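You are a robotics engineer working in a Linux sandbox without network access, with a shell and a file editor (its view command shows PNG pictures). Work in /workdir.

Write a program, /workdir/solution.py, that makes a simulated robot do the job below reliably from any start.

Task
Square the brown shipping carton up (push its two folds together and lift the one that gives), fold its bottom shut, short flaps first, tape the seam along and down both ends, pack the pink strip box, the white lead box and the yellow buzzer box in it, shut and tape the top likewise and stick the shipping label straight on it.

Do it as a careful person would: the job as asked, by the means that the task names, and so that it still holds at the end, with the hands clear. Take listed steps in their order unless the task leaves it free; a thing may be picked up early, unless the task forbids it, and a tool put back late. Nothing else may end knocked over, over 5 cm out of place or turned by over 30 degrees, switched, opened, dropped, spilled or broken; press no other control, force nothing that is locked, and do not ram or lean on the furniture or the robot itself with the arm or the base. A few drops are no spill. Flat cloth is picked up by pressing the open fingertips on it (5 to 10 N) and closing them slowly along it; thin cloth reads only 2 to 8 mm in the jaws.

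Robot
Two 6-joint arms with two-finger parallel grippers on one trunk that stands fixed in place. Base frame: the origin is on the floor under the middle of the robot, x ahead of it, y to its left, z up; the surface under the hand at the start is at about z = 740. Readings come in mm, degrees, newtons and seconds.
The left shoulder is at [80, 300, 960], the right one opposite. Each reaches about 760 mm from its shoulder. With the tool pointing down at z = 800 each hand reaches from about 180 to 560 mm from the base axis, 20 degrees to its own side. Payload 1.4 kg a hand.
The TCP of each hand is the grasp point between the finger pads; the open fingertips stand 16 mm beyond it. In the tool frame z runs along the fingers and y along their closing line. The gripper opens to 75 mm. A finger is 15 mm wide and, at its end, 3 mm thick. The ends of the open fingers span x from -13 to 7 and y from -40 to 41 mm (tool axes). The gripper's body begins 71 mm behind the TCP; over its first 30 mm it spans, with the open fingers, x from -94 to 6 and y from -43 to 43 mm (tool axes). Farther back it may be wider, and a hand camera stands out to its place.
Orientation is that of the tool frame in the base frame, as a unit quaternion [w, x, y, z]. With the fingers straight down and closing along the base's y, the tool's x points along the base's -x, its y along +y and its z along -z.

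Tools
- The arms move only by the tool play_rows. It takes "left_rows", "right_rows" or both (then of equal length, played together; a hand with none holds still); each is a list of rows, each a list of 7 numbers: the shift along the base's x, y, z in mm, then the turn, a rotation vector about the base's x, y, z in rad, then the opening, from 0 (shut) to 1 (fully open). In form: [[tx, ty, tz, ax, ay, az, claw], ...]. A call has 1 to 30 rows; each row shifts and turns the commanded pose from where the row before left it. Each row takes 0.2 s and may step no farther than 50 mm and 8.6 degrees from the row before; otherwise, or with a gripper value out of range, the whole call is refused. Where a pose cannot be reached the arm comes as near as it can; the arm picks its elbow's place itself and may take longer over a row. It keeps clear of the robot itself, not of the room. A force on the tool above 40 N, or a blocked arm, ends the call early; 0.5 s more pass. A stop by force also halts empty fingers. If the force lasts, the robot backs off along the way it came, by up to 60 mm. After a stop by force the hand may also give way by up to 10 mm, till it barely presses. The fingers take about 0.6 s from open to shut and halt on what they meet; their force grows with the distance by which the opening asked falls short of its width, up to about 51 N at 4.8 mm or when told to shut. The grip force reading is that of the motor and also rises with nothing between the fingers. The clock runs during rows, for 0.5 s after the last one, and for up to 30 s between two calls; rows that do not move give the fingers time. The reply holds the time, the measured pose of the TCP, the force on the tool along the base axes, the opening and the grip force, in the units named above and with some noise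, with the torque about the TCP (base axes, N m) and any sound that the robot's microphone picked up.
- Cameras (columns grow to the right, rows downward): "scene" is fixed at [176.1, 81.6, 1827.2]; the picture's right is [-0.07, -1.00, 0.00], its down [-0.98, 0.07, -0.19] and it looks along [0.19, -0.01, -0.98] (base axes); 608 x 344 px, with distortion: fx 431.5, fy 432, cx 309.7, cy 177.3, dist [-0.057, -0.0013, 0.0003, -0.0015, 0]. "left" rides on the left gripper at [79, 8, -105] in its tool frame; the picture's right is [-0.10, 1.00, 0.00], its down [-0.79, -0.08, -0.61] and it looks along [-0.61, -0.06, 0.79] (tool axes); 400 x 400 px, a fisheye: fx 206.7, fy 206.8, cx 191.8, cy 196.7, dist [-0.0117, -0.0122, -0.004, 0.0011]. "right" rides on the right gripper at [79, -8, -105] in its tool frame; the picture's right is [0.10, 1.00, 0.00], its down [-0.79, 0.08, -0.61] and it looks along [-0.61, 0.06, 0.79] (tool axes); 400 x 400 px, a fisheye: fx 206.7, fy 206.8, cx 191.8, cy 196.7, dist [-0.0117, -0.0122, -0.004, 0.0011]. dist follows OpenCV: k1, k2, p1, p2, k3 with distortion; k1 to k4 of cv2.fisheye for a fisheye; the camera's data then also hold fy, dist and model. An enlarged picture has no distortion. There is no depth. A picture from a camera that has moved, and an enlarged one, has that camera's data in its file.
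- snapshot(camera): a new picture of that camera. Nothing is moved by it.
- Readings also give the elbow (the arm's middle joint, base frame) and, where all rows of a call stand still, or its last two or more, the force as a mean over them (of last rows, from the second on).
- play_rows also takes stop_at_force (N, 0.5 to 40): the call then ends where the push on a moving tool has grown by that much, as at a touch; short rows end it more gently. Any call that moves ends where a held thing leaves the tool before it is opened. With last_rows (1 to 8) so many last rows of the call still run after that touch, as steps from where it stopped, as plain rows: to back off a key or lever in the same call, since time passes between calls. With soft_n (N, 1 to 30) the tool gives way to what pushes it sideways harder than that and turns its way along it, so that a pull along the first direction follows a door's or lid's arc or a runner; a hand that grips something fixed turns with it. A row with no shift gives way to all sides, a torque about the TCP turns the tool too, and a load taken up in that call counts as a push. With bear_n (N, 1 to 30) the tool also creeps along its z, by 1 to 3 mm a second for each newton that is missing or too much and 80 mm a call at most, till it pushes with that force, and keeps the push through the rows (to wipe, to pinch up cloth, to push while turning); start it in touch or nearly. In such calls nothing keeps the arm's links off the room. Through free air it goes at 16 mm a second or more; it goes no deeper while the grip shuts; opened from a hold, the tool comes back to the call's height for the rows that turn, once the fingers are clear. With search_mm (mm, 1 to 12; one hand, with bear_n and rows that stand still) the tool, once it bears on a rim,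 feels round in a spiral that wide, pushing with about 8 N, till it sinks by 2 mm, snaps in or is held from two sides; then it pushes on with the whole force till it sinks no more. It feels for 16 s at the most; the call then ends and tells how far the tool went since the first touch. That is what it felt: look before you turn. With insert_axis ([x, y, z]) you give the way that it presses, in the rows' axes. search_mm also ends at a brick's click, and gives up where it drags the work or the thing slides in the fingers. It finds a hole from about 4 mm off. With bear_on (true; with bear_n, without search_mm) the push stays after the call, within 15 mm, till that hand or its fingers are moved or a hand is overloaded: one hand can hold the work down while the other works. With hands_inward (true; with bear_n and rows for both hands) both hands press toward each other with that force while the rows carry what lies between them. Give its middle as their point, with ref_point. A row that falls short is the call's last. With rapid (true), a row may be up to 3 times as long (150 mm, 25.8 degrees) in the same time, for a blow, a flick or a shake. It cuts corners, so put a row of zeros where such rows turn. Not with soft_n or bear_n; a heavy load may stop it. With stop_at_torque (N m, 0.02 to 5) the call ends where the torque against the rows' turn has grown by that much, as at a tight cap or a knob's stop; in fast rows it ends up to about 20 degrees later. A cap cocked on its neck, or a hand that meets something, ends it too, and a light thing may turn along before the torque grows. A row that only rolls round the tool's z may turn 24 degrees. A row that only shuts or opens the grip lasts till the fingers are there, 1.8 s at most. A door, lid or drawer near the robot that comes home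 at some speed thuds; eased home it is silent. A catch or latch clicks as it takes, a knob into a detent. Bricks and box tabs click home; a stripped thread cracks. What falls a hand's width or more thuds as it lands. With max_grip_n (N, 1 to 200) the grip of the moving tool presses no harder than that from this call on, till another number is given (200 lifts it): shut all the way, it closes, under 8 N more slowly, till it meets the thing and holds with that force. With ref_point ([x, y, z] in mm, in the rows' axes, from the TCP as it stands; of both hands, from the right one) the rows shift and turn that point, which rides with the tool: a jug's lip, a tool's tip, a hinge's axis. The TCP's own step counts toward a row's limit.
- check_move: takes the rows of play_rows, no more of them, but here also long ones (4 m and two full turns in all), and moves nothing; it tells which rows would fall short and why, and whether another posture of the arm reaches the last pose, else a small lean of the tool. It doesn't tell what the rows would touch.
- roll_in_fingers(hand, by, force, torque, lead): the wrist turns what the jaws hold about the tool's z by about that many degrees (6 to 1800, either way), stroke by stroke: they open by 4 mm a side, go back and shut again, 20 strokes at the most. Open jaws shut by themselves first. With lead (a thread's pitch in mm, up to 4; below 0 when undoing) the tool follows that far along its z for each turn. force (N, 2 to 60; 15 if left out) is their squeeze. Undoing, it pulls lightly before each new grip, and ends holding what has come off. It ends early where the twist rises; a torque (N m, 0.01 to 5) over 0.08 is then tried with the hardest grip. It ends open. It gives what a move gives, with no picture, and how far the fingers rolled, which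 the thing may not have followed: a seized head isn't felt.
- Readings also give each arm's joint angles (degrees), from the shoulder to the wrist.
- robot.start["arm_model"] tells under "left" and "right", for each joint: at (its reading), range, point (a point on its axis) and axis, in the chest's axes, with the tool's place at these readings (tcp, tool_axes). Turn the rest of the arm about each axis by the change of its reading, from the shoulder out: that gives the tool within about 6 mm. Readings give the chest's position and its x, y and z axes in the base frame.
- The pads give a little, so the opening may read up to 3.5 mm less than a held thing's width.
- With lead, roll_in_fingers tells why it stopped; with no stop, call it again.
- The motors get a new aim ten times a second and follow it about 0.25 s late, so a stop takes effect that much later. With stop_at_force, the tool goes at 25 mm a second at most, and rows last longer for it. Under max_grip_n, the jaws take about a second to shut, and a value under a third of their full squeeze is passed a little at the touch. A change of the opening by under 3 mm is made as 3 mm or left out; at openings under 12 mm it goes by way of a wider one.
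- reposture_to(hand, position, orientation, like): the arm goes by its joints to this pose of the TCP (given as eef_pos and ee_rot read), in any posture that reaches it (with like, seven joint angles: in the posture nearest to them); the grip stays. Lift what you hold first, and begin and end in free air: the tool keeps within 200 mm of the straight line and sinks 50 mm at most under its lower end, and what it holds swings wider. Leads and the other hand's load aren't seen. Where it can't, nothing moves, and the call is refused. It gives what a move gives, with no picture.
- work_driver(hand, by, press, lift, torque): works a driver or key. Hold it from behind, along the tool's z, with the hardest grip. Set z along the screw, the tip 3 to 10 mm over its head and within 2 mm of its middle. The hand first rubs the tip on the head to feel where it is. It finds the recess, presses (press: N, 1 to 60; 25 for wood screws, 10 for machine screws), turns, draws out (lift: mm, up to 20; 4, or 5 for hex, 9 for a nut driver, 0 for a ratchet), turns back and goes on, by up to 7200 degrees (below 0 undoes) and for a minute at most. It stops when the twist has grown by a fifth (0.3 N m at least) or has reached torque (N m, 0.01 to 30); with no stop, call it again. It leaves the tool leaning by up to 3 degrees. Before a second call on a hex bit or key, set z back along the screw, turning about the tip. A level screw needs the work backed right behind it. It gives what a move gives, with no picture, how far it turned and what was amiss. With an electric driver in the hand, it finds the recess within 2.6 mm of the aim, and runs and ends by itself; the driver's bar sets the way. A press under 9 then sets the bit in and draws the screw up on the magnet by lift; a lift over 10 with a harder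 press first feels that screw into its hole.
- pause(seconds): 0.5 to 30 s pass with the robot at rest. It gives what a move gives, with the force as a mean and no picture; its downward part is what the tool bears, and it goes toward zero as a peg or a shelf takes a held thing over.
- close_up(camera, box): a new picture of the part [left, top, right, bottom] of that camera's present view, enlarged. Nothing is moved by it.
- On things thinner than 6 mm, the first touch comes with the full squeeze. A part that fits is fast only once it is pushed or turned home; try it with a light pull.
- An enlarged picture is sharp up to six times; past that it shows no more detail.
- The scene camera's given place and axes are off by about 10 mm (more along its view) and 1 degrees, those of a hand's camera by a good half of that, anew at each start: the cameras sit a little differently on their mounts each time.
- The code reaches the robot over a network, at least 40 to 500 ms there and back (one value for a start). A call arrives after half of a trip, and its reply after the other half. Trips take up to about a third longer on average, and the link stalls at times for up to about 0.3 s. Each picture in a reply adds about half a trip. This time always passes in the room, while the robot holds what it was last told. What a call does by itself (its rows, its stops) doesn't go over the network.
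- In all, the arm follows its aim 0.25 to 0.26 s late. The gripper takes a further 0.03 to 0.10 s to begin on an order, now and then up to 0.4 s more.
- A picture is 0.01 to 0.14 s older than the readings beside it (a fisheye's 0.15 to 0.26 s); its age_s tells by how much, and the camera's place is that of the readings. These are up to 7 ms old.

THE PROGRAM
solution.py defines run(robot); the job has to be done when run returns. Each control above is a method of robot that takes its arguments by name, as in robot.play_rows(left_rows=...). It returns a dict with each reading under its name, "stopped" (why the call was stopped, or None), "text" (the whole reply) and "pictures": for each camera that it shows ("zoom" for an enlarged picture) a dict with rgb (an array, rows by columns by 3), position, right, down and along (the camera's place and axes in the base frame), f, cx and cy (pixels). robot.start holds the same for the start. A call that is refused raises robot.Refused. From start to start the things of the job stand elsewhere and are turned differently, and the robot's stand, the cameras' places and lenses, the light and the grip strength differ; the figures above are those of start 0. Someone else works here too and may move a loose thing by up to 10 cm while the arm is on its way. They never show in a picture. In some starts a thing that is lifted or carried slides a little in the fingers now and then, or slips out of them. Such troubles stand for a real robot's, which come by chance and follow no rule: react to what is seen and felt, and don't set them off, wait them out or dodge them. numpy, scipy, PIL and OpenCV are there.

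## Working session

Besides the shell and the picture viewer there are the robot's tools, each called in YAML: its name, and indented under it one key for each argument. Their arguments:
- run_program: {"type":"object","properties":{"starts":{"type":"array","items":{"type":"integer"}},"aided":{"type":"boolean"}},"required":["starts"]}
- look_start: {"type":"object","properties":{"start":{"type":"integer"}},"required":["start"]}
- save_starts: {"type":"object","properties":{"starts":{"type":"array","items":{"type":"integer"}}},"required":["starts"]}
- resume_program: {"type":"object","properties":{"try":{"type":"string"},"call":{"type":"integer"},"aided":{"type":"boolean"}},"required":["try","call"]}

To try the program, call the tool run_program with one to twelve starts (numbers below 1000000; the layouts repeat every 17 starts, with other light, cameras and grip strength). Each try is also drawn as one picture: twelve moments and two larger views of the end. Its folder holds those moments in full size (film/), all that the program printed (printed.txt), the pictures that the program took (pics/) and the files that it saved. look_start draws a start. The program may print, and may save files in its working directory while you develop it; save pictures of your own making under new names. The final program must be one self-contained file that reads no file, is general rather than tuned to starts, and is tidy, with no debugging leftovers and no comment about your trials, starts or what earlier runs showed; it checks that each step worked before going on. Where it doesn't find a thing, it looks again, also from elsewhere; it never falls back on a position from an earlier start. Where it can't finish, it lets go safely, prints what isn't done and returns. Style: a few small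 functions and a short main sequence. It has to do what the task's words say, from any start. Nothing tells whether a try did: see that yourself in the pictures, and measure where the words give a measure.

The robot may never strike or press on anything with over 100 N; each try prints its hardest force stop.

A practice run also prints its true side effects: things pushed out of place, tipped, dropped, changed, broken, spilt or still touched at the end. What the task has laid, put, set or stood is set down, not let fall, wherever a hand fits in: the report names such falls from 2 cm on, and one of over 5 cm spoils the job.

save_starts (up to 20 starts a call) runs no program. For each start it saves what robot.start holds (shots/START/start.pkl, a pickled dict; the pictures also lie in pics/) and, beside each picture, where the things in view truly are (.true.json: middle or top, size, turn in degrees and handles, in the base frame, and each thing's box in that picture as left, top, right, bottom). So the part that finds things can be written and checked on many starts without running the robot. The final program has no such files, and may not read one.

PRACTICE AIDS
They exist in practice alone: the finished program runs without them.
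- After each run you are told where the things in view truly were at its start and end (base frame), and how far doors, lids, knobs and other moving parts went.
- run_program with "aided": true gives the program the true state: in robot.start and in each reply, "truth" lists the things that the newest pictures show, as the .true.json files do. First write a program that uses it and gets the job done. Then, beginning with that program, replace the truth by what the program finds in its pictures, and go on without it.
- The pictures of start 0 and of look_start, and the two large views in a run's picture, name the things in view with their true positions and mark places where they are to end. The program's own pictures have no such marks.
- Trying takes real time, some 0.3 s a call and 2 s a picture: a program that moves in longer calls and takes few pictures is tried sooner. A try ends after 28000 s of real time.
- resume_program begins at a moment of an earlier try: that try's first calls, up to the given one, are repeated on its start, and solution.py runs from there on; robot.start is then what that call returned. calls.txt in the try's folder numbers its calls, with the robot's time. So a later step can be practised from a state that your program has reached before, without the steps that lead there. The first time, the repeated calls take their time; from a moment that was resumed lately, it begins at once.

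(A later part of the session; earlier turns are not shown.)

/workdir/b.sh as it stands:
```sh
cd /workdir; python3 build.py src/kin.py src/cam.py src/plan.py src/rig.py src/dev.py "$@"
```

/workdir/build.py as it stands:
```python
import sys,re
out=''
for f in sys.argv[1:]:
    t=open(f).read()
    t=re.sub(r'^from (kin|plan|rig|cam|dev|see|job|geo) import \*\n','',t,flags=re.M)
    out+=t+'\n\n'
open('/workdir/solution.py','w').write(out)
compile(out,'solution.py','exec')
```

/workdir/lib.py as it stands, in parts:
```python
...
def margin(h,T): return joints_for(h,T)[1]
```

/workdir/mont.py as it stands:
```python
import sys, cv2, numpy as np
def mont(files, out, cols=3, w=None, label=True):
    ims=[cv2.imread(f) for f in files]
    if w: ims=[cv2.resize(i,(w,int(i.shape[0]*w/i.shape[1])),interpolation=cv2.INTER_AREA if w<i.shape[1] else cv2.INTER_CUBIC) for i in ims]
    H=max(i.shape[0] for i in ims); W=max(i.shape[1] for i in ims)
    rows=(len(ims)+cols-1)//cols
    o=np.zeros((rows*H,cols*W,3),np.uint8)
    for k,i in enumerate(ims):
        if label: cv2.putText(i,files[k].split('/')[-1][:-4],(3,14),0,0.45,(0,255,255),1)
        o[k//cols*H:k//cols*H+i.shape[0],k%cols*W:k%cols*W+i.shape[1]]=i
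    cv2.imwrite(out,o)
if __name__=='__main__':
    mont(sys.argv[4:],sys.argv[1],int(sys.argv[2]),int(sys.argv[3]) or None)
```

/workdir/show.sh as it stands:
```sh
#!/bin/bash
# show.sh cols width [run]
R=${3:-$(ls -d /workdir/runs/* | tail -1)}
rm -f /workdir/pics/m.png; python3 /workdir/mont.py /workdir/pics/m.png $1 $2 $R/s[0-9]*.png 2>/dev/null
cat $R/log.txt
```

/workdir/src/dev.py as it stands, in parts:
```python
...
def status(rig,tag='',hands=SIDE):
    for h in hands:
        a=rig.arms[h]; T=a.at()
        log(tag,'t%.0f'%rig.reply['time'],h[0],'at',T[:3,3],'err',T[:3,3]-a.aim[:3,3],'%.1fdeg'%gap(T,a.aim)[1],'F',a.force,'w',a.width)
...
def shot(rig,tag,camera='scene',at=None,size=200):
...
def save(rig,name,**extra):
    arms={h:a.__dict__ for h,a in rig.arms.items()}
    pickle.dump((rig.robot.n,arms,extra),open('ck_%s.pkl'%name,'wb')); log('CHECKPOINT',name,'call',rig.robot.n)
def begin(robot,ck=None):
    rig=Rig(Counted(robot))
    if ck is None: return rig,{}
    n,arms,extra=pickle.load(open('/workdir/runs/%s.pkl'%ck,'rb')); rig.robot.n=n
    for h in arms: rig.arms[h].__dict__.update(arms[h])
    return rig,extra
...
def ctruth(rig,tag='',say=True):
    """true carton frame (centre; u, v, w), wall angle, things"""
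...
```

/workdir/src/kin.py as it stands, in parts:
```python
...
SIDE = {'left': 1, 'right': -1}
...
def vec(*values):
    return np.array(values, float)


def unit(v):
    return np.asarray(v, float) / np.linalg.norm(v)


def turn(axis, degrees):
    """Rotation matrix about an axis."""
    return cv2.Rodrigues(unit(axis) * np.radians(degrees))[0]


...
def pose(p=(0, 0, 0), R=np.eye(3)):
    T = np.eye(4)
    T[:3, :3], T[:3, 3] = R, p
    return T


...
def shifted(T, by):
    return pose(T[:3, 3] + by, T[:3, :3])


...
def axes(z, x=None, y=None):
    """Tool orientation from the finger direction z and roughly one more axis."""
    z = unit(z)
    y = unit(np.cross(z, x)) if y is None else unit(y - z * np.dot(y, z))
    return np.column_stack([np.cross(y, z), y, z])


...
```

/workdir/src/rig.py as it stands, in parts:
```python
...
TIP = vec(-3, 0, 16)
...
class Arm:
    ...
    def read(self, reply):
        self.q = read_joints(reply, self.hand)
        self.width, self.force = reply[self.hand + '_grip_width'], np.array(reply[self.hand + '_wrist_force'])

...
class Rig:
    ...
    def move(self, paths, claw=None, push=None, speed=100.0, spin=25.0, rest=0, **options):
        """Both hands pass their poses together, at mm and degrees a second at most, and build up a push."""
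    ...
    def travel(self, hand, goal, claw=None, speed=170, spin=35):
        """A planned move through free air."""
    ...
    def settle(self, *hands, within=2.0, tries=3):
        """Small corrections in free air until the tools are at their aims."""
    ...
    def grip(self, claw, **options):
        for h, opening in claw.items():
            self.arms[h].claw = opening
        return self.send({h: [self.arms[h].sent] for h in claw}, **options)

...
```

View /workdir/pics/m.png

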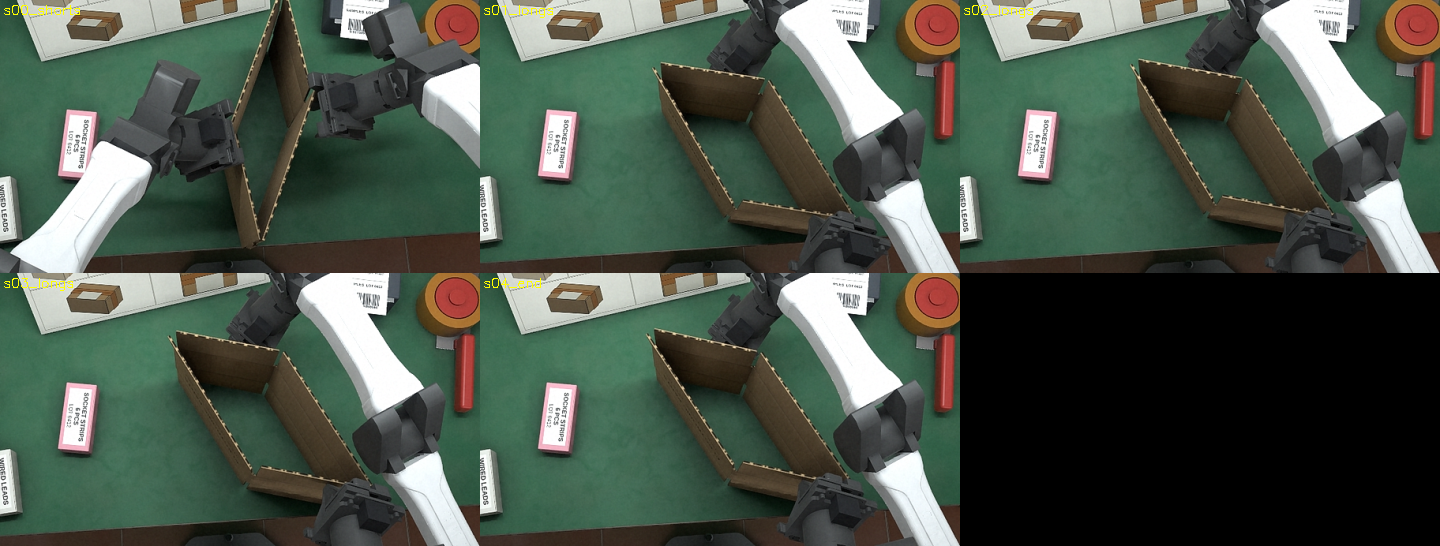

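```bash
cd /workdir; cat > src/fold2.py <<'E'
def mouth(K,z=918):
    u=unit(K[:3,0]*(1,1,0)); u=u*np.sign(-u[1]); return pose((K[0,3],K[1,3],z),np.column_stack([u,np.cross(Z,u),Z]))
def end_tool(S,side,p,b,lean=0,finger=0):
    """Tool entering the mouth from one end, jaws across the seam, fingertips at p."""
    b=np.radians(b); R=turn(X,lean)@axes(vec(-side*np.sin(b),0,-np.cos(b)),x=vec(side,0,-1))
    return S@pose(vec(*p)-R@TIP-turn(X,lean)@Y*finger,R)
def both(f): return {h:f(-SIDE[h]) for h in SIDE}
def short(rig,h,S,top=122,b=42):
    s=-SIDE[h]
    def tip(a,r,o=8):
        a=np.radians(a); return end_tool(S,s,(s*(112-r*np.sin(a)+o*np.cos(a)),0,-4+r*np.cos(a)+o*np.sin(a)),b)
    rig.move({h:tip(0,68,50)},{h:46/75},{h:0*Z}); rig.settle(h); status(rig,'before',[h])
    arc=[(0,68),(20,67),(40,65),(60,62),(80,59),(100,57),(top,55)]
    for part in (arc[:1],arc[1:3],arc[3:5],arc[5:]):
        rig.move({h:[tip(a,r) for a,r in part]},push={h:[-2.5*(s*S[:3,0]*np.cos(np.radians(a))+Z*np.sin(np.radians(a))) for a,r in part]},speed=40); ctruth(rig,'short'); status(rig,'short',[h])
    shot(rig,'short',at=(380,0,900),size=200); rig.robot.pause(seconds=3)
    rig.move({h:[end_tool(S,s,p,b) for p in ((s*85,0,20),(s*150,0,70))]},push={h:0*Z},speed=70); ctruth(rig,'short free')
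def pinch(rig,h,S,b=42):
    s=-SIDE[h]; t=lambda p:end_tool(S,s,p,b)
    rig.move({h:[t((s*150,s*60,80)),t((s*105,s*77,95))]},{h:60/75}); rig.settle(h); rig.move({h:t((s*52,s*77,42))},speed=60); rig.settle(h); rig.grip({h:0})
    rig.move({h:rig.arms[h].aim},push={h:-2*Z}); status(rig,'pinch',[h])
def unpinch(rig,h,S,b=42):
    s=-SIDE[h]; t=lambda p:end_tool(S,s,p,b)
    rig.grip({h:60/75}); rig.move({h:[t((s*85,s*77,70)),t((s*125,s*72,85)),t((s*160,s*50,80))]},push={h:0*Z})
E
cat > src/e18.py <<'E'
def run(robot):
    rig,ex=begin(robot,'047_start0/ck_held'); L,R=rig.arms['left'],rig.arms['right']; S,th=ex['S'],ex['th']
    lt=lambda p:end_tool(S,-1,p,48,finger=38); u=S[:3,0]
    def wall(t,d=100,o=10,h=-20):
        t=np.radians(t); return (-110-d*np.cos(t)-o*np.sin(t),75-d*np.sin(t)+o*np.cos(t),h)
    rig.travel('left',lt(wall(th,o=60,h=40)),1)
    rig.move({'left':lt(wall(th,o=35))}); rig.settle('left')
    rig.move({'left':[lt(wall(t)) for t in np.linspace(th,122,12)],'right':shifted(R.aim,-9*Z)},push={'left':[3*u]*12},speed=60); ctruth(rig,'pushed')
    rig.move({'left':lt((-185,10,10))},push={'left':0*u},speed=70); ctruth(rig,'rest')
    short(rig,'left',S); save(rig,'short1',S=S)
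    K,th,T=ctruth(rig,'later'); S=mouth(K)
    pinch(rig,'left',S); unpinch(rig,'right',S); K,th,T=ctruth(rig,'handed'); S=mouth(K)
    short(rig,'right',S); save(rig,'short2',S=S); K,th,T=ctruth(rig,'later'); shot(rig,'end',at=(380,0,900),size=200)
E
./b.sh src/fold2.py src/e18.py
```

```text
(no output)
```

resume_program:
  try: "047_start0"
  call: 60
  aided: true

```text
start 0: the program ran to its end; ended at 135 s after 53 calls; force stops 0; side effects: ship carton back bottom is still touched; ship carton front bottom is still touched; ship carton right bottom is still touched; picture: runs/050_start0/film.png
truly, at the start (base frame, mm): pink strip box middle [420.0, 270.0, 758.0], turned 171.0 degrees; brown shipping carton inside top [348.0, 84.0, 818.0], turned -87.0 degrees; white lead box middle [317.0, 406.0, 759.0], turned -175.0 degrees; yellow buzzer box middle [477.0, 471.0, 757.0], turned 65.0 degrees; shipping label middle [613.0, -229.0, 815.0], turned -101.0 degrees; brown shipping carton back bottom flap middle [311.0, -68.0, 751.0], turned to 0.0 degrees (shut 90.0, open 0.0); brown shipping carton front bottom flap middle [303.0, 81.0, 742.0], turned to 0.0 degrees (shut 90.0, open 0.0); brown shipping carton left bottom flap middle [306.0, 117.0, 748.0], turned to 0.0 degrees (shut 90.0, open 0.0); brown shipping carton back wall middle [400.0, -64.0, 751.0], turned to 178.0 degrees (shut 90.0, open 0.0); brown shipping carton left wall middle [390.0, 121.0, 748.0], turned to 2.0 degrees (shut 90.0, open 0.0); brown shipping carton back top flap middle [489.0, -59.0, 751.0], turned to 0.0 degrees (shut 90.0, open 0.0); brown shipping carton front top flap middle [481.0, 91.0, 742.0], turned to 0.0 degrees (shut 90.0, open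 0.0); brown shipping carton left top flap middle [475.0, 126.0, 748.0], turned to 0.0 degrees (shut 90.0, open 0.0)
truly, at the end (base frame, mm): brown shipping carton middle [308.0, -33.0, 867.0], turned -89.0 degrees; pink strip box middle [420.0, 270.0, 758.0], turned 171.0 degrees; brown shipping carton inside top [384.0, -31.0, 911.0], turned -89.0 degrees; white lead box middle [317.0, 406.0, 759.0], turned -175.0 degrees; yellow buzzer box middle [477.0, 471.0, 757.0], turned 65.0 degrees; shipping label middle [613.0, -229.0, 815.0], turned -101.0 degrees; brown shipping carton back bottom flap middle [422.0, -140.0, 955.0], turned to -10.2 degrees (shut 90.0, open 0.0); brown shipping carton left bottom flap middle [361.0, 25.0, 952.0], turned to -1.4 degrees (shut 90.0, open 0.0); brown shipping carton right bottom flap middle [360.0, -200.0, 951.0], turned to -3.9 degrees (shut 90.0, open 0.0); brown shipping carton front bottom flap middle [308.0, -33.0, 955.0], turned to 1.0 degrees (shut 90.0, open 0.0); brown shipping carton back wall middle [416.0, -140.0, 867.0], turned to 137.1 degrees (shut 90.0, open 0.0); brown shipping carton right wall middle [362.0, -198.0, 866.0], turned to 42.9 degrees (shut 90.0, open 0.0); brown shipping carton left wall middle [361.0, 25.0, 867.0], turned to 42.9 degrees (shut 90.0, open 0.0); brown shipping carton back top flap middle [416.0, -140.0, 778.0], turned to -0.3 degrees (shut 90.0, open 0.0); brown shipping carton right top flap middle [362.0, -198.0, 782.0], turned to -0.0 degrees (shut 90.0, open 0.0); brown shipping carton left top flap middle [362.0, 26.0, 782.0], turned to -1.4 degrees (shut 90.0, open 0.0)
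truly, parts that move: brown shipping carton back bottom flap turns from 90 (shut) to 0 (open) degrees: 0 at the start, -22.2 to 1 on the way, -10.2 at the end; brown shipping carton front bottom flap turns from 90 (shut) to 0 (open) degrees: 0 at the start, -1.2 to 1.6 on the way, 1 at the end; brown shipping carton left bottom flap turns from 90 (shut) to 0 (open) degrees: 0 at the start, -1.4 to 11.3 on the way, -1.4 at the end; brown shipping carton back wall turns from 90 (shut) to 0 (open) degrees: 178 at the start, 69.5 to 178 on the way, 137.1 at the end; brown shipping carton left wall turns from 90 (shut) to 0 (open) degrees: 2 at the start, 2 to 110.5 on the way, 42.9 at the end; brown shipping carton back top flap turns from 90 (shut) to 0 (open) degrees: 0 at the start, -0.3 to 4.3 on the way, -0.3 at the end; brown shipping carton front top flap turns from 90 (shut) to 0 (open) degrees: 0 at the start, -3.9 to 4 on the way, 3.8 at the end; brown shipping carton left top flap turns from 90 (shut) to 0 (open) degrees: 0 at the start, -1.7 to 0 on the way, -1.4 at the end
```

```bash
cd /workdir; ./show.sh 3 480
```

```text
   pushed th=110 lB=4 lT=-1 rB=-1 | c [399.9 -57.  867.7] yaw -88.2 uz -0.01 v [-0.    0.01 -1.  ] 
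   rest th=68 lB=2 lT=-1 rB=-1 | c [399.8  -1.9 867.7] yaw -88.9 uz -0.01 v [ 0.    0.01 -1.  ] 
before t92 l at [385.2 149.8 989.7] err [ 0.2  0.1 -2.2] 0.2deg F [3.1 1.1 1.5] w 45.6
   short th=79 lB=8 lT=-1 rB=-1 | c [395.5 -15.5 867.7] yaw -88.5 uz -0.01 v [ 0.    0.01 -1.  ] 
short t94 l at [390.2 103.6 992.5] err [ 5.2 -4.2  0.7] 1.4deg F [-2.4  3.3 -0.4] w 45.6
   short th=95 lB=11 lT=-1 rB=-1 | c [395.5 -37.4 867.6] yaw -88.8 uz -0.01 v [-0.    0.01 -1.  ] 
short t96 l at [381.5  75.5 968.1] err [ -3.5  11.4 -10.8] 3.5deg F [0.3 4.  2.6] w 45.6
   short th=103 lB=9 lT=-1 rB=-1 | c [400.  -52.5 866.3] yaw -89.6 uz 0.00 v [ 0. -0. -1.] 
short t98 l at [375.6  66.7 926.9] err [ -9.4  23.6 -15.1] 7.2deg F [-1.   5.7  4.2] w 45.6
   short th=104 bT=4 fT=-4 lB=8 lT=-1 rB=-1 | c [405.1 -57.5 866.3] yaw -91.0 uz 0.00 v [ 0. -0. -1.] 
short t100 l at [387.2  62.7 921.1] err [ 2.2 13.8 19.6] 3.0deg F [-3.8  7.1 16.4] w 45.2
   short free th=90 bT=1 lB=2 lT=-1 rB=-1 | c [399.5 -34.  866.3] yaw -89.7 uz -0.00 v [-0.  0. -1.] 
CHECKPOINT short1 call 85
   later th=90 bT=1 lB=2 lT=-1 rB=-1 | c [399.5 -34.  866.3] yaw -89.7 uz -0.00 v [-0.  0. -1.] 
pinch t114 l at [324.4  30.  969.2] err [ 2.4 -0.5 -0.6] 1.0deg F [-0.8 -0.4  0. ] w 2.6
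   handed th=61 bB=-5 lB=1 lT=-1 rB=-2 | c [385.7 -67.5 866.6] yaw -88.4 uz 0.00 v [ 0.  0. -1.] 
before t122 r at [ 387.4 -240.9  990.6] err [-3.3  1.5 -1.3] 0.9deg F [1.  0.5 7.7] w 45.6
   short th=44 bB=-3 fB=1 fT=2 lB=-1 lT=-2 rB=-2 | c [366.8 -86.5 867.6] yaw -89.3 uz 0.00 v [ 0.02  0.   -1.  ] 
short t123 r at [ 390.8 -194.5  992.2] err [1.3 5.9 0.3] 1.5deg F [ 4.1 -1.   2.4] w 45.8
   short th=55 fB=2 fT=4 lB=-1 lT=-1 rB=-1 | c [373.5 -75.3 867.5] yaw -89.1 uz -0.00 v [ 0.02  0.   -1.  ] 
short t125 r at [ 401.7 -152.1  983. ] err [13.4  4.6  4.2] 4.1deg F [ 5.6 -1.8  4. ] w 46.0
   short th=51 bB=-5 fB=1 lB=-1 lT=-1 rB=-2 | c [366.8 -79.5 866.3] yaw -89.4 uz -0.00 v [ 0.  0. -1.] 
short t127 r at [ 403.8 -139.5  948.4] err [16.1 -3.8  6.4] 4.0deg F [ 2.1 -3.7 10.3] w 45.8
   short th=51 bB=-22 lB=-1 lT=-1 rB=-2 | c [366.8 -79.5 866.4] yaw -89.3 uz -0.00 v [-0.  0. -1.] 
short t129 r at [ 434.6 -139.4  943.5] err [46.8  2.1 42. ] 14.5deg F [ 0.1 -1.1 17.3] w 46.4
STOP stopped in row 4 (right hand): the held thing left the tool; the commanded pose is now the measured one
   short free th=43 bB=-10 lB=-1 lT=-1 rB=-4 | c [361.6 -86.4 866.7] yaw -88.9 uz -0.00 v [ 0.  0. -1.] 
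CHECKPOINT short2 call 111
   later th=43 bB=-10 lB=-1 lT=-1 rB=-4 | c [361.6 -86.4 866.7] yaw -88.9 uz -0.00 v [ 0.  0. -1.] 
```

View /workdir/pics/m.png

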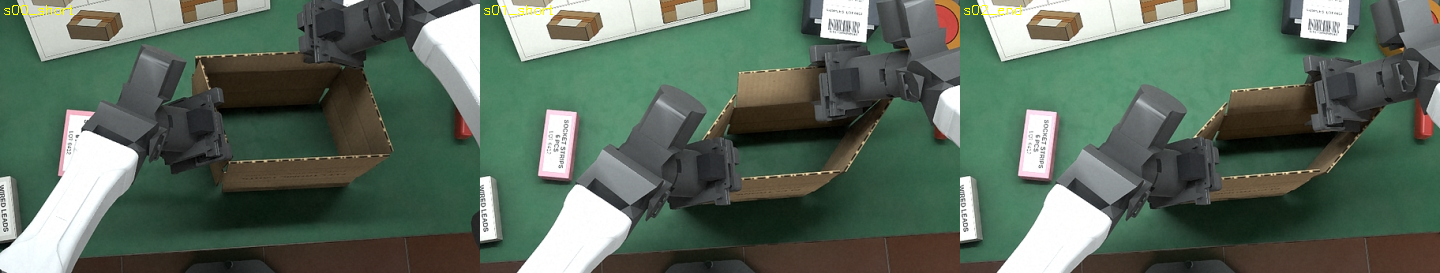

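```bash
cd /workdir; python3 - <<'E'
import re
s=open('src/fold2.py').read()
a=s.index('def short('); b=s.index('def pinch(')
s=s[:a]+'''SHORT=[(150,42,50,28,15,0),(125,42,50,28,15,2),(100,42,50,28,15,4),(78,32,42,30,12,3),(58,18,20,34,8,3),(54,5,-6,38,3,2.5),(60,0,-27,42,0,2.5)]
def short(rig,h,S):
    s=-SIDE[h]; P=[end_tool(S,s,(s*u,w,z),b,lean) for u,w,z,b,lean,f in SHORT]
    F=[-f*(s*S[:3,0]*np.cos(a)+Z*np.sin(a)) for (*_,f),a in zip(SHORT,np.radians([0,0,10,40,70,95,110]))]
    rig.move({h:P[0]},{h:0},{h:0*Z}); rig.settle(h); status(rig,'before',[h])
    for k in range(1,len(P)):
        rig.move({h:P[k]},push={h:F[k]},speed=40); ctruth(rig,'short'); status(rig,'short',[h])
    shot(rig,'short',at=(380,0,900),size=200); rig.robot.pause(seconds=3)
    rig.move({h:[end_tool(S,s,p,42) for p in ((s*85,0,20),(s*150,0,70))]},push={h:0*Z},speed=70); ctruth(rig,'short free')
def pinch(rig,h,S,b=42):
    s=-SIDE[h]; t=lambda p:end_tool(S,s,p,b)
    rig.move({h:[t((s*150,40,80)),t((s*105,77,95))]},{h:60/75}); rig.settle(h); rig.move({h:t((s*52,77,42))},speed=60); rig.settle(h); rig.grip({h:0})
    rig.move({h:rig.arms[h].aim},push={h:-2*Z}); status(rig,'pinch',[h])
def unpinch(rig,h,S,b=42):
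    s=-SIDE[h]; t=lambda p:end_tool(S,s,p,b)
    rig.grip({h:60/75}); rig.move({h:[t((s*85,77,70)),t((s*125,72,85)),t((s*160,50,80))]},push={h:0*Z})
'''
open('src/fold2.py','w').write(s)
s=open('src/e18.py').read()
s=s.replace("122,12)],'right'","128,12)],'right'").replace("    K,th,T=ctruth(rig,'later'); S=mouth(K)\n","    K,th,T=ctruth(rig,'later')\n    if T['c left bottom flap']['now']<50: return\n")
s=s.replace("ctruth(rig,'handed'); S=mouth(K)","ctruth(rig,'handed')")
open('src/e18.py','w').write(s)
import sys; sys.path.insert(0,'/workdir')
from lib import *
TIP=vec(-3,0,16)
exec(open('src/fold2.py').read())
S=pose((385,-25,918),turn(Z,-90))
for h,s in (('left',-1),('right',1)): print([round(margin(h,end_tool(S,s,(s*u,w,z),b,lean))) for u,w,z,b,lean,f in SHORT],[round(margin(h,end_tool(S,s,p,42))) for p in ((s*150,40,80),(s*105,77,95),(s*125,72,85))]); print(end_tool(S,s,(0,0,0),28,15)[:3,2])
E
./b.sh src/fold2.py src/e18.py
```

```text
[39, 40, 40, 41, 46, 50, 52] [17, 13, 15]
[ 0.23 -0.47 -0.85]
[35, 37, 39, 39, 43, 47, 49] [10, 8, 9]
[ 0.23  0.47 -0.85]
```

resume_program:
  try: "047_start0"
  call: 60
  aided: true

```text
start 0: the program ran to its end; ended at 142 s after 64 calls; force stops 0; side effects: ship carton back bottom is still touched; picture: runs/051_start0/film.png
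truly, at the start (base frame, mm): pink strip box middle [420.0, 270.0, 758.0], turned 171.0 degrees; brown shipping carton inside top [348.0, 84.0, 818.0], turned -87.0 degrees; white lead box middle [317.0, 406.0, 759.0], turned -175.0 degrees; yellow buzzer box middle [477.0, 471.0, 757.0], turned 65.0 degrees; shipping label middle [613.0, -229.0, 815.0], turned -101.0 degrees; brown shipping carton back bottom flap middle [311.0, -68.0, 751.0], turned to 0.0 degrees (shut 90.0, open 0.0); brown shipping carton front bottom flap middle [303.0, 81.0, 742.0], turned to 0.0 degrees (shut 90.0, open 0.0); brown shipping carton left bottom flap middle [306.0, 117.0, 748.0], turned to 0.0 degrees (shut 90.0, open 0.0); brown shipping carton back wall middle [400.0, -64.0, 751.0], turned to 178.0 degrees (shut 90.0, open 0.0); brown shipping carton left wall middle [390.0, 121.0, 748.0], turned to 2.0 degrees (shut 90.0, open 0.0); brown shipping carton back top flap middle [489.0, -59.0, 751.0], turned to 0.0 degrees (shut 90.0, open 0.0); brown shipping carton front top flap middle [481.0, 91.0, 742.0], turned to 0.0 degrees (shut 90.0, open 0.0); brown shipping carton left top flap middle [475.0, 126.0, 748.0], turned to 0.0 degrees (shut 90.0, open 0.0)
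truly, at the end (base frame, mm): brown shipping carton middle [298.0, -27.0, 866.0], turned -88.0 degrees; pink strip box middle [420.0, 270.0, 758.0], turned 171.0 degrees; brown shipping carton inside top [375.0, -25.0, 911.0], turned -88.0 degrees; white lead box middle [317.0, 406.0, 759.0], turned -175.0 degrees; yellow buzzer box middle [477.0, 471.0, 757.0], turned 65.0 degrees; shipping label middle [613.0, -229.0, 815.0], turned -101.0 degrees; brown shipping carton back bottom flap middle [453.0, -29.0, 956.0], turned to -0.9 degrees (shut 90.0, open 0.0); brown shipping carton left bottom flap middle [371.0, 48.0, 927.0], turned to 68.8 degrees (shut 90.0, open 0.0); brown shipping carton right bottom flap middle [379.0, -103.0, 905.0], turned to 103.2 degrees (shut 90.0, open 0.0); brown shipping carton back wall middle [452.0, -29.0, 867.0], turned to 92.6 degrees (shut 90.0, open 0.0); brown shipping carton left wall middle [372.0, 84.0, 867.0], turned to 87.4 degrees (shut 90.0, open 0.0); brown shipping carton right wall middle [379.0, -140.0, 867.0], turned to 87.4 degrees (shut 90.0, open 0.0); brown shipping carton front bottom flap middle [297.0, -27.0, 955.0], turned to -1.4 degrees (shut 90.0, open 0.0); brown shipping carton back top flap middle [453.0, -29.0, 778.0], turned to -1.3 degrees (shut 90.0, open 0.0); brown shipping carton left top flap middle [372.0, 85.0, 782.0], turned to -1.3 degrees (shut 90.0, open 0.0); brown shipping carton right top flap middle [379.0, -140.0, 782.0], turned to -0.0 degrees (shut 90.0, open 0.0)
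truly, parts that move: brown shipping carton back bottom flap turns from 90 (shut) to 0 (open) degrees: 0 at the start, -2.7 to 0.5 on the way, -0.9 at the end; brown shipping carton front bottom flap turns from 90 (shut) to 0 (open) degrees: 0 at the start, -2 to 0 on the way, -1.4 at the end; brown shipping carton left bottom flap turns from 90 (shut) to 0 (open) degrees: 0 at the start, 0 to 119.4 on the way, 68.8 at the end; brown shipping carton back wall turns from 90 (shut) to 0 (open) degrees: 178 at the start, 65.6 to 178 on the way, 92.6 at the end; brown shipping carton left wall turns from 90 (shut) to 0 (open) degrees: 2 at the start, 2 to 114.4 on the way, 87.4 at the end; brown shipping carton back top flap turns from 90 (shut) to 0 (open) degrees: 0 at the start, -1.5 to 0.7 on the way, -1.3 at the end; brown shipping carton front top flap turns from 90 (shut) to 0 (open) degrees: 0 at the start, 0 to 3.5 on the way, 2.4 at the end; brown shipping carton left top flap turns from 90 (shut) to 0 (open) degrees: 0 at the start, -1.4 to 0 on the way, -1.3 at the end
```

```bash
cd /workdir; ./show.sh 3 480
```

```text
   pushed th=114 lB=4 lT=-1 rB=-1 | c [402.7 -63.2 867.7] yaw -88.8 uz -0.01 v [-0.01  0.01 -1.  ] 
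   rest th=72 lB=2 lT=-1 rB=-1 | c [399.7  -7.8 867.3] yaw -89.3 uz -0.01 v [ 0.    0.01 -1.  ] 
before t92 l at [423.  134.5 979.6] err [-0.7 -0.5 -0.7] 0.5deg F [ 5.7 -0.3  1.1] w 0.0
   short th=72 lB=5 lT=-1 rB=-1 | c [399.5  -7.7 867.2] yaw -89.1 uz -0.01 v [ 0.    0.01 -1.  ] 
short t93 l at [423.8 106.4 979.7] err [ 0.1 -3.6 -0.6] 1.2deg F [-3.   3.7 -0.9] w 0.0
   short th=84 lB=12 lT=-1 rB=-1 | c [396.5 -24.4 867.2] yaw -89.1 uz -0.01 v [ 0.    0.01 -1.  ] 
short t95 l at [427.3  82.5 980.7] err [ 3.6 -2.5  0.4] 0.9deg F [-4.2  6.7 -1.4] w 0.0
   short th=86 lB=22 lT=-1 rB=-1 | c [396.  -26.2 867.1] yaw -88.9 uz -0.01 v [-0.    0.01 -1.  ] 
short t96 l at [422.3  74.  971. ] err [ 7.9 10.6 -1.1] 2.2deg F [-2.   8.2  1. ] w 0.0
   short th=85 fB=-2 lB=51 lT=-1 rB=-1 | c [394.5 -27.5 866.3] yaw -88.1 uz -0.00 v [-0.  0. -1.] 
short t98 l at [417.2  56.  953. ] err [15.8 11.7  3.6] 4.2deg F [1.4 4.1 5.7] w 0.0
   short th=87 fB=-2 lB=74 lT=-1 rB=-1 | c [393.5 -29.5 866.3] yaw -88.2 uz 0.00 v [-0. -0. -1.] 
short t100 l at [417.8  47.2 940.1] err [28.4  6.2 17.4] 7.5deg F [1.4 3.2 9.6] w 0.0
   short th=87 fB=-2 fT=1 lB=119 lT=-1 rB=-1 | c [393.  -29.5 866.3] yaw -88.4 uz 0.00 v [ 0. -0. -1.] 
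short t101 l at [391.2  40.6 904.8] err [ 6.2 -7.1  3.9] 2.9deg F [-0.1 -2.1  3.8] w 0.0
   short free th=87 fB=-2 lB=69 lT=-1 rB=-1 | c [393.1 -29.  866.4] yaw -88.8 uz 0.00 v [ 0.  0. -1.] 
CHECKPOINT short1 call 88
   later th=87 fB=-2 lB=69 lT=-1 rB=-1 | c [393.1 -29.  866.4] yaw -88.8 uz 0.00 v [ 0.  0. -1.] 
pinch t119 l at [468.8  42.2 969.5] err [ 6.8  2.5 -0.4] 1.4deg F [ 1.2  0.8 -0.2] w 2.8
   handed th=87 fB=-2 lB=69 lT=-1 | c [384.8 -27.5 866.9] yaw -87.6 uz -0.00 v [ 0.01  0.   -1.  ] 
before t126 r at [ 423.5 -185.2  979.6] err [-0.3  0.2 -0.6] 0.3deg F [ 0.   0.1 -1.7] w 0.0
   short th=87 fB=-2 lB=69 lT=-1 rB=5 | c [384.  -27.5 867. ] yaw -87.5 uz -0.00 v [ 0.01  0.   -1.  ] 
short t128 r at [ 422.2 -154.1  980.5] err [-1.6  6.3  0.2] 1.1deg F [-4.2 -2.8 -1.3] w 0.0
   short th=87 fB=-2 lB=69 lT=-1 rB=18 | c [382.  -25.1 866.7] yaw -87.4 uz -0.00 v [-0.  0. -1.] 
short t129 r at [ 423.7 -135.8  980.5] err [ 0.  -0.4  0.2] 0.3deg F [-3.6 -6.3  0. ] w 0.0
   short th=87 fB=-2 lB=69 lT=-1 rB=36 | c [382.  -24.7 866.7] yaw -87.4 uz -0.00 v [-0.  0. -1.] 
short t131 r at [ 422.8 -119.8  971. ] err [ 8.4 -6.  -1.1] 2.4deg F [-2.2 -4.5  1. ] w 0.0
   short th=87 fB=-2 lB=69 lT=-1 rB=62 | c [378.7 -24.5 866.7] yaw -87.5 uz -0.00 v [ 0.  0. -1.] 
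short t132 r at [ 418.3 -101.7  952.7] err [16.9 -7.1  3.2] 4.8deg F [ 2.5 -3.7  6. ] w 0.0
   short th=87 bB=-1 bT=-2 fB=-2 fT=4 lB=69 rB=97 | c [376.  -24.7 866.5] yaw -87.9 uz -0.00 v [ 0.  0. -1.] 
short t134 r at [408.8 -94.5 926.3] err [19.3 -3.   3.6] 4.9deg F [ 1.4 -1.2  3.9] w 0.0
   short th=87 bT=-1 fB=-2 fT=2 lB=69 rB=124 | c [375.5 -27.5 866.6] yaw -88.1 uz -0.00 v [ 0.  0. -1.] 
short t135 r at [381.2 -96.1 898.2] err [-3.8  2.  -2.7] 0.6deg F [0.1 2.3 4.4] w 0.0
   short free th=87 bT=-1 fB=-1 lB=69 lT=-1 rB=104 | c [375.3 -28.  866.6] yaw -88.2 uz 0.00 v [ 0.  0. -1.] 
CHECKPOINT short2 call 122
   later th=87 bT=-1 fB=-1 lB=69 lT=-1 rB=104 | c [375.3 -28.  866.6] yaw -88.2 uz 0.00 v [ 0.  0. -1.] 
```

View /workdir/pics/m.png

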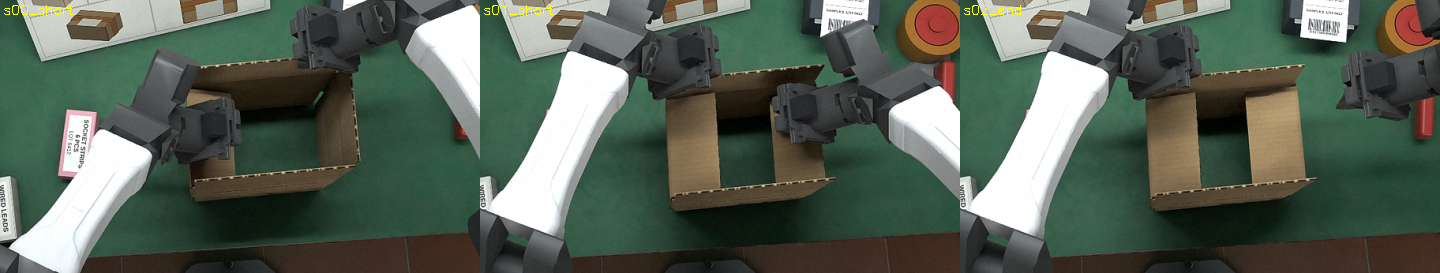

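```bash
cd /workdir; cat > src/e19.py <<'E'
def run(robot):
    rig,ex=begin(robot,'051_start0/ck_short1'); L,R=rig.arms['left'],rig.arms['right']; S=ex['S']; s=-1; h='left'
    def cycle(p,b,wait,speed=70):
        rig.move({h:[end_tool(S,s,(s*62,0,30),b),end_tool(S,s,(s*56,0,0),b),end_tool(S,s,p,b)]},push={h:-2*Z},speed=60); ctruth(rig,'down'); status(rig,'down',[h])
        if wait: rig.robot.pause(seconds=wait)
        rig.move({h:[end_tool(S,s,(s*56,0,0),b),end_tool(S,s,(s*62,0,45),b)]},push={h:0*Z},speed=speed); ctruth(rig,'free after %d'%wait)
    cycle((-60,0,-27),42,0); cycle((-60,0,-27),42,10); cycle((-60,0,-27),42,30); cycle((-60,0,-27),42,0,15)
    cycle((-70,0,-42),30,0); shot(rig,'end',at=(380,0,900),size=200); cycle((-78,0,-52),22,0); rig.robot.pause(seconds=20); ctruth(rig,'later')
E
./b.sh src/fold2.py src/e19.py
```

```text
(no output)
```

resume_program:
  try: "051_start0"
  call: 88
  aided: true

```text
start 0: the program ran to its end; ended at 201 s after 29 calls; force stops 0; side effects: ship carton back bottom is still touched; picture: runs/052_start0/film.png
truly, at the start (base frame, mm): pink strip box middle [420.0, 270.0, 758.0], turned 171.0 degrees; brown shipping carton inside top [348.0, 84.0, 818.0], turned -87.0 degrees; white lead box middle [317.0, 406.0, 759.0], turned -175.0 degrees; yellow buzzer box middle [477.0, 471.0, 757.0], turned 65.0 degrees; shipping label middle [613.0, -229.0, 815.0], turned -101.0 degrees; brown shipping carton back bottom flap middle [311.0, -68.0, 751.0], turned to 0.0 degrees (shut 90.0, open 0.0); brown shipping carton front bottom flap middle [303.0, 81.0, 742.0], turned to 0.0 degrees (shut 90.0, open 0.0); brown shipping carton left bottom flap middle [306.0, 117.0, 748.0], turned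 to 0.0 degrees (shut 90.0, open 0.0); brown shipping carton back wall middle [400.0, -64.0, 751.0], turned to 178.0 degrees (shut 90.0, open 0.0); brown shipping carton left wall middle [390.0, 121.0, 748.0], turned to 2.0 degrees (shut 90.0, open 0.0); brown shipping carton back top flap middle [489.0, -59.0, 751.0], turned to 0.0 degrees (shut 90.0, open 0.0); brown shipping carton front top flap middle [481.0, 91.0, 742.0], turned to 0.0 degrees (shut 90.0, open 0.0); brown shipping carton left top flap middle [475.0, 126.0, 748.0], turned to 0.0 degrees (shut 90.0, open 0.0)
truly, at the end (base frame, mm): brown shipping carton middle [316.0, -17.0, 867.0], turned -89.0 degrees; pink strip box middle [420.0, 270.0, 758.0], turned 171.0 degrees; white lead box middle [317.0, 406.0, 759.0], turned -175.0 degrees; yellow buzzer box middle [477.0, 471.0, 757.0], turned 65.0 degrees; shipping label middle [613.0, -229.0, 815.0], turned -101.0 degrees; brown shipping carton back bottom flap middle [469.0, -25.0, 956.0], turned to 0.3 degrees (shut 90.0, open 0.0); brown shipping carton left bottom flap middle [390.0, 63.0, 888.0], turned to 132.4 degrees (shut 90.0, open 0.0); brown shipping carton right bottom flap middle [394.0, -134.0, 952.0], turned to -1.2 degrees (shut 90.0, open 0.0); brown shipping carton front bottom flap middle [315.0, -17.0, 955.0], turned to -1.4 degrees (shut 90.0, open 0.0); brown shipping carton left wall middle [392.0, 91.0, 867.0], turned to 86.5 degrees (shut 90.0, open 0.0); brown shipping carton back wall middle [470.0, -24.0, 867.0], turned to 93.5 degrees (shut 90.0, open 0.0); brown shipping carton right wall middle [394.0, -133.0, 867.0], turned to 86.5 degrees (shut 90.0, open 0.0); brown shipping carton left top flap middle [392.0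, 92.0, 782.0], turned to -1.2 degrees (shut 90.0, open 0.0); brown shipping carton back top flap middle [470.0, -24.0, 778.0], turned to -0.0 degrees (shut 90.0, open 0.0); brown shipping carton right top flap middle [394.0, -133.0, 782.0], turned to -0.0 degrees (shut 90.0, open 0.0); brown shipping carton front top flap middle [317.0, -17.0, 778.0], turned to 0.6 degrees (shut 90.0, open 0.0)
truly, parts that move: brown shipping carton back bottom flap turns from 90 (shut) to 0 (open) degrees: 0 at the start, -2.7 to 0.5 on the way, 0.3 at the end; brown shipping carton front bottom flap turns from 90 (shut) to 0 (open) degrees: 0 at the start, -2 to 0 on the way, -1.4 at the end; brown shipping carton left bottom flap turns from 90 (shut) to 0 (open) degrees: 0 at the start, 0 to 135.2 on the way, 132.4 at the end; brown shipping carton back wall turns from 90 (shut) to 0 (open) degrees: 178 at the start, 65.6 to 178 on the way, 93.5 at the end; brown shipping carton left wall turns from 90 (shut) to 0 (open) degrees: 2 at the start, 2 to 114.4 on the way, 86.5 at the end; brown shipping carton back top flap turns from 90 (shut) to 0 (open) degrees: 0 at the start, -0.4 to 0.7 on the way, -0 at the end; brown shipping carton front top flap turns from 90 (shut) to 0 (open) degrees: 0 at the start, 0 to 1.3 on the way, 0.6 at the end; brown shipping carton left top flap turns from 90 (shut) to 0 (open) degrees: 0 at the start, -1.4 to 0 on the way, -1.2 at the end
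```

```bash
cd /workdir; ./show.sh 3 480
```

```text
   down th=87 fB=-2 fT=1 lB=122 lT=-1 rB=-1 | c [393.1 -28.  866.3] yaw -88.7 uz -0.00 v [ 0.  0. -1.] 
down t111 l at [387.4  43.9 902.7] err [ 2.4 -3.8  1.8] 1.6deg F [-0.3 -1.4  3.8] w 0.0
   free after 0 th=87 fB=-2 lB=70 lT=-1 rB=-1 | c [394.3 -28.  866.4] yaw -89.1 uz -0.00 v [ 0.  0. -1.] 
   down th=87 fB=-2 lB=123 lT=-1 rB=-1 | c [394.4 -27.  866.3] yaw -89.3 uz -0.00 v [ 0.  0. -1.] 
down t115 l at [387.2  44.6 900.5] err [ 2.2 -3.1 -0.4] 1.1deg F [-0.3 -1.3  4.2] w 0.0
   free after 10 th=87 fB=-2 lB=89 lT=-1 rB=-1 | c [394.5 -27.  866.6] yaw -89.2 uz -0.00 v [-0.  0. -1.] 
   down th=87 fB=-2 lB=123 lT=-1 rB=-1 | c [394.7 -26.  866.6] yaw -89.4 uz 0.00 v [ 0. -0. -1.] 
down t130 l at [387.2  44.4 900.8] err [ 2.2 -3.4 -0.1] 0.9deg F [ 0.4 -1.7  4.2] w 0.0
   free after 30 th=87 fB=-1 lB=121 lT=-1 rB=-1 | c [394.5 -26.  866.5] yaw -89.2 uz -0.00 v [ 0.  0. -1.] 
   down th=87 fB=-1 lB=120 lT=-1 rB=-1 | c [394.5 -26.  866.5] yaw -89.3 uz 0.00 v [ 0. -0. -1.] 
down t164 l at [389.2  44.9 904.4] err [ 4.2 -2.8  3.5] 1.2deg F [-1.1 -1.6  3.9] w 0.0
   free after 0 th=87 fB=-1 lB=116 lT=-1 rB=-1 | c [394.4 -26.  866.6] yaw -89.3 uz 0.00 v [ 0. -0. -1.] 
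   down th=87 fB=-1 lB=128 lT=-1 rB=-1 | c [394.  -24.5 866.6] yaw -89.4 uz 0.00 v [ 0. -0. -1.] 
down t173 l at [387.3  39.  893.3] err [  2.3 -16.4   4.9] 4.0deg F [-0.7 -2.1  4.6] w 0.0
   free after 0 th=87 fB=-1 lB=118 lT=-1 rB=-1 | c [394.  -25.  866.6] yaw -89.4 uz 0.00 v [ 0.  0. -1.] 
   down th=86 fB=-1 lB=135 lT=-1 rB=-1 | c [393.2 -19.9 866.7] yaw -89.6 uz -0.00 v [ 0.01  0.   -1.  ] 
down t178 l at [386.6  39.1 878.9] err [  1.6 -22.5  -0.8] 5.1deg F [ 0.7 -4.9  3.1] w 0.0
   free after 0 th=86 fB=-1 lB=135 lT=-1 rB=-1 | c [392.9 -20.  866.7] yaw -89.4 uz 0.00 v [ 0.  0. -1.] 
   later th=86 fB=-1 lB=132 lT=-1 rB=-1 | c [392.9 -20.8 866.8] yaw -89.4 uz -0.00 v [ 0.  0. -1.] 
```

```bash
cd /workdir; python3 - <<'E'
s=open('src/fold2.py').read()
a=s.index('SHORT='); b=s.index('def pinch(')
s=s[:a]+'''SHORT=[(150,42,50,28,15,0),(100,42,50,28,15,4),(78,38,42,30,15,3),(58,34,20,32,15,3),(54,32,-5,34,15,2.5),(55,32,-14,36,15,2.5)]
def short(rig,h,S):
    s=-SIDE[h]; P=[end_tool(S,s,(s*u,w,z),b,lean) for u,w,z,b,lean,f in SHORT]
    F=[-f*(s*S[:3,0]*np.cos(a)+Z*np.sin(a)) for (*_,f),a in zip(SHORT,np.radians([0,10,40,70,90,100]))]
    rig.move({h:P[0]},{h:0},{h:0*Z}); rig.settle(h)
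    rig.move({h:P[1:]},push={h:F[1:]},speed=40); ctruth(rig,'short'); status(rig,'short',[h])
    rig.robot.pause(seconds=30)
    rig.move({h:[end_tool(S,s,p,36,15) for p in ((s*75,32,30),(s*150,32,70))]},push={h:0*Z},speed=70); ctruth(rig,'short free')
LONG=[(104,50,0),(66,48,4),(48,42,4),(30,26,4),(22,10,5),(22,2,7)]
def long(rig,h,S,side,u=32):
    s=-SIDE[h]; P=[end_tool(S,s,(s*u,side*w,z),48) for w,z,f in LONG]
    F=[-f*(side*S[:3,1]*np.cos(a)+Z*np.sin(a)) for (*_,f),a in zip(LONG,np.radians([0,25,45,65,85,90]))]
    rig.move({h:[end_tool(S,s,(s*135,side*100,60),48),P[0]]},{h:0},{h:0*Z}); rig.settle(h); status(rig,'before',[h])
    for k in range(1,len(P)):
        rig.move({h:P[k]},push={h:F[k]},speed=40); ctruth(rig,'long'); status(rig,'long',[h])
    shot(rig,'long',at=(380,0,900),size=200)
'''+s[b:]
open('src/fold2.py','w').write(s)
s=open('src/e18.py').read()
s+='''    long(rig,'right',S,-1); unpinch(rig,'left',S); K,th,T=ctruth(rig,'let go'); save(rig,'long1',S=S)
    long(rig,'left',S,1); rig.robot.pause(seconds=30); rig.robot.pause(seconds=20); ctruth(rig,'held'); save(rig,'long2',S=S)
    rig.move(both(lambda s:end_tool(S,s,(s*120,0,60),48)),push=both(lambda s:0*Z)); ctruth(rig,'free'); rig.robot.pause(seconds=20); ctruth(rig,'later'); shot(rig,'end',at=(380,0,900),size=200)
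'''
s=s.replace("ctruth(rig,'handed')","ctruth(rig,'handed'); S=mouth(K)").replace("save(rig,'short2',S=S); K,th,T=ctruth(rig,'later'); shot(rig,'end',at=(380,0,900),size=200)","K,th,T=ctruth(rig,'later'); S=mouth(K); save(rig,'short2',S=S)")
open('src/e18.py','w').write(s)
import sys; sys.path.insert(0,'/workdir')
from lib import *
TIP=vec(-3,0,16)
exec(open('src/fold2.py').read())
S=pose((385,-25,918),turn(Z,-90))
for h,s,side in (('left',-1,1),('right',1,-1)): print([round(margin(h,end_tool(S,s,(s*32,side*w,z),48))) for w,z,f in LONG],margin(h,end_tool(S,s,(s*135,side*100,60),48)))
E
./b.sh src/fold2.py src/e18.py
```

```text
[30, 38, 43, 47, 47, 47] 18.371022435339228
[49, 47, 46, 45, 45, 45] 23.925835249610827
```

resume_program:
  try: "047_start0"
  call: 60
  aided: true

```text
start 0: the program ran to its end; ended at 131 s after 19 calls; force stops 0; side effects: ship carton back bottom is still touched; picture: runs/053_start0/film.png
truly, at the start (base frame, mm): pink strip box middle [420.0, 270.0, 758.0], turned 171.0 degrees; brown shipping carton inside top [348.0, 84.0, 818.0], turned -87.0 degrees; white lead box middle [317.0, 406.0, 759.0], turned -175.0 degrees; yellow buzzer box middle [477.0, 471.0, 757.0], turned 65.0 degrees; shipping label middle [613.0, -229.0, 815.0], turned -101.0 degrees; brown shipping carton back bottom flap middle [311.0, -68.0, 751.0], turned to 0.0 degrees (shut 90.0, open 0.0); brown shipping carton front bottom flap middle [303.0, 81.0, 742.0], turned to 0.0 degrees (shut 90.0, open 0.0); brown shipping carton left bottom flap middle [306.0, 117.0, 748.0], turned to 0.0 degrees (shut 90.0, open 0.0); brown shipping carton back wall middle [400.0, -64.0, 751.0], turned to 178.0 degrees (shut 90.0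, open 0.0); brown shipping carton left wall middle [390.0, 121.0, 748.0], turned to 2.0 degrees (shut 90.0, open 0.0); brown shipping carton back top flap middle [489.0, -59.0, 751.0], turned to 0.0 degrees (shut 90.0, open 0.0); brown shipping carton front top flap middle [481.0, 91.0, 742.0], turned to 0.0 degrees (shut 90.0, open 0.0); brown shipping carton left top flap middle [475.0, 126.0, 748.0], turned to 0.0 degrees (shut 90.0, open 0.0)
truly, at the end (base frame, mm): brown shipping carton middle [319.0, -32.0, 866.0], turned -89.0 degrees; pink strip box middle [420.0, 270.0, 758.0], turned 171.0 degrees; brown shipping carton inside top [396.0, -31.0, 911.0], turned -89.0 degrees; white lead box middle [317.0, 406.0, 759.0], turned -175.0 degrees; yellow buzzer box middle [477.0, 471.0, 757.0], turned 65.0 degrees; shipping label middle [613.0, -229.0, 815.0], turned -101.0 degrees; brown shipping carton back bottom flap middle [472.0, -34.0, 955.0], turned to 0.4 degrees (shut 90.0, open 0.0); brown shipping carton left bottom flap middle [395.0, 78.0, 951.0], turned to 1.4 degrees (shut 90.0, open 0.0); brown shipping carton right bottom flap middle [397.0, -146.0, 951.0], turned to -1.3 degrees (shut 90.0, open 0.0); brown shipping carton back wall middle [473.0, -34.0, 866.0], turned to 91.4 degrees (shut 90.0, open 0.0); brown shipping carton right wall middle [397.0, -145.0, 866.0], turned to 88.6 degrees (shut 90.0, open 0.0); brown shipping carton left wall middle [395.0, 79.0, 866.0], turned to 88.6 degrees (shut 90.0, open 0.0); brown shipping carton front bottom flap middle [319.0, -32.0, 955.0], turned to -0.0 degrees (shut 90.0, open 0.0); brown shipping carton back top flap middle [472.0, -34.0, 778.0], turned to 1.0 degrees (shut 90.0, open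 0.0); brown shipping carton right top flap middle [397.0, -145.0, 782.0], turned to -0.0 degrees (shut 90.0, open 0.0); brown shipping carton left top flap middle [395.0, 80.0, 782.0], turned to -1.3 degrees (shut 90.0, open 0.0)
truly, parts that move: brown shipping carton back bottom flap turns from 90 (shut) to 0 (open) degrees: 0 at the start, -2.7 to 0.5 on the way, 0.4 at the end; brown shipping carton front bottom flap turns from 90 (shut) to 0 (open) degrees: 0 at the start, 0 to 0 on the way, -0 at the end; brown shipping carton left bottom flap turns from 90 (shut) to 0 (open) degrees: 0 at the start, 0 to 12.8 on the way, 1.4 at the end; brown shipping carton back wall turns from 90 (shut) to 0 (open) degrees: 178 at the start, 66.2 to 178 on the way, 91.4 at the end; brown shipping carton left wall turns from 90 (shut) to 0 (open) degrees: 2 at the start, 2 to 113.8 on the way, 88.6 at the end; brown shipping carton back top flap turns from 90 (shut) to 0 (open) degrees: 0 at the start, 0 to 2.8 on the way, 1 at the end; brown shipping carton front top flap turns from 90 (shut) to 0 (open) degrees: 0 at the start, -1.8 to 1.2 on the way, -1.8 at the end; brown shipping carton left top flap turns from 90 (shut) to 0 (open) degrees: 0 at the start, -1.4 to 0 on the way, -1.3 at the end
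```

```bash
cd /workdir; ./show.sh 3 480
```

```text
   pushed th=114 lB=4 lT=-1 rB=-1 | c [402.9 -63.2 867.7] yaw -89.2 uz -0.01 v [-0.    0.01 -1.  ] 
   rest th=70 lB=1 lT=-1 rB=-1 | c [400.5  -6.5 867.2] yaw -89.4 uz -0.01 v [ 0.    0.01 -1.  ] 
   short th=102 bT=2 lB=13 lT=-1 rB=-1 | c [402.  -56.  866.3] yaw -90.7 uz -0.00 v [-0.  0. -1.] 
short t97 l at [416.3  66.9 921.6] err [ 2.2 25.3  6.8] 5.8deg F [-2.8  6.6 14.2] w 0.0
   short free th=89 lB=1 lT=-1 rB=-1 | c [396.  -33.  866.3] yaw -89.4 uz -0.00 v [ 0.  0. -1.] 
CHECKPOINT short1 call 78
   later th=89 lB=1 lT=-1 rB=-1 | c [396.  -33.  866.3] yaw -89.4 uz -0.00 v [ 0.  0. -1.] 
```

View /workdir/pics/m.png

```text
The path /workdir/pics/m.png does not exist. Please provide a valid path.
```

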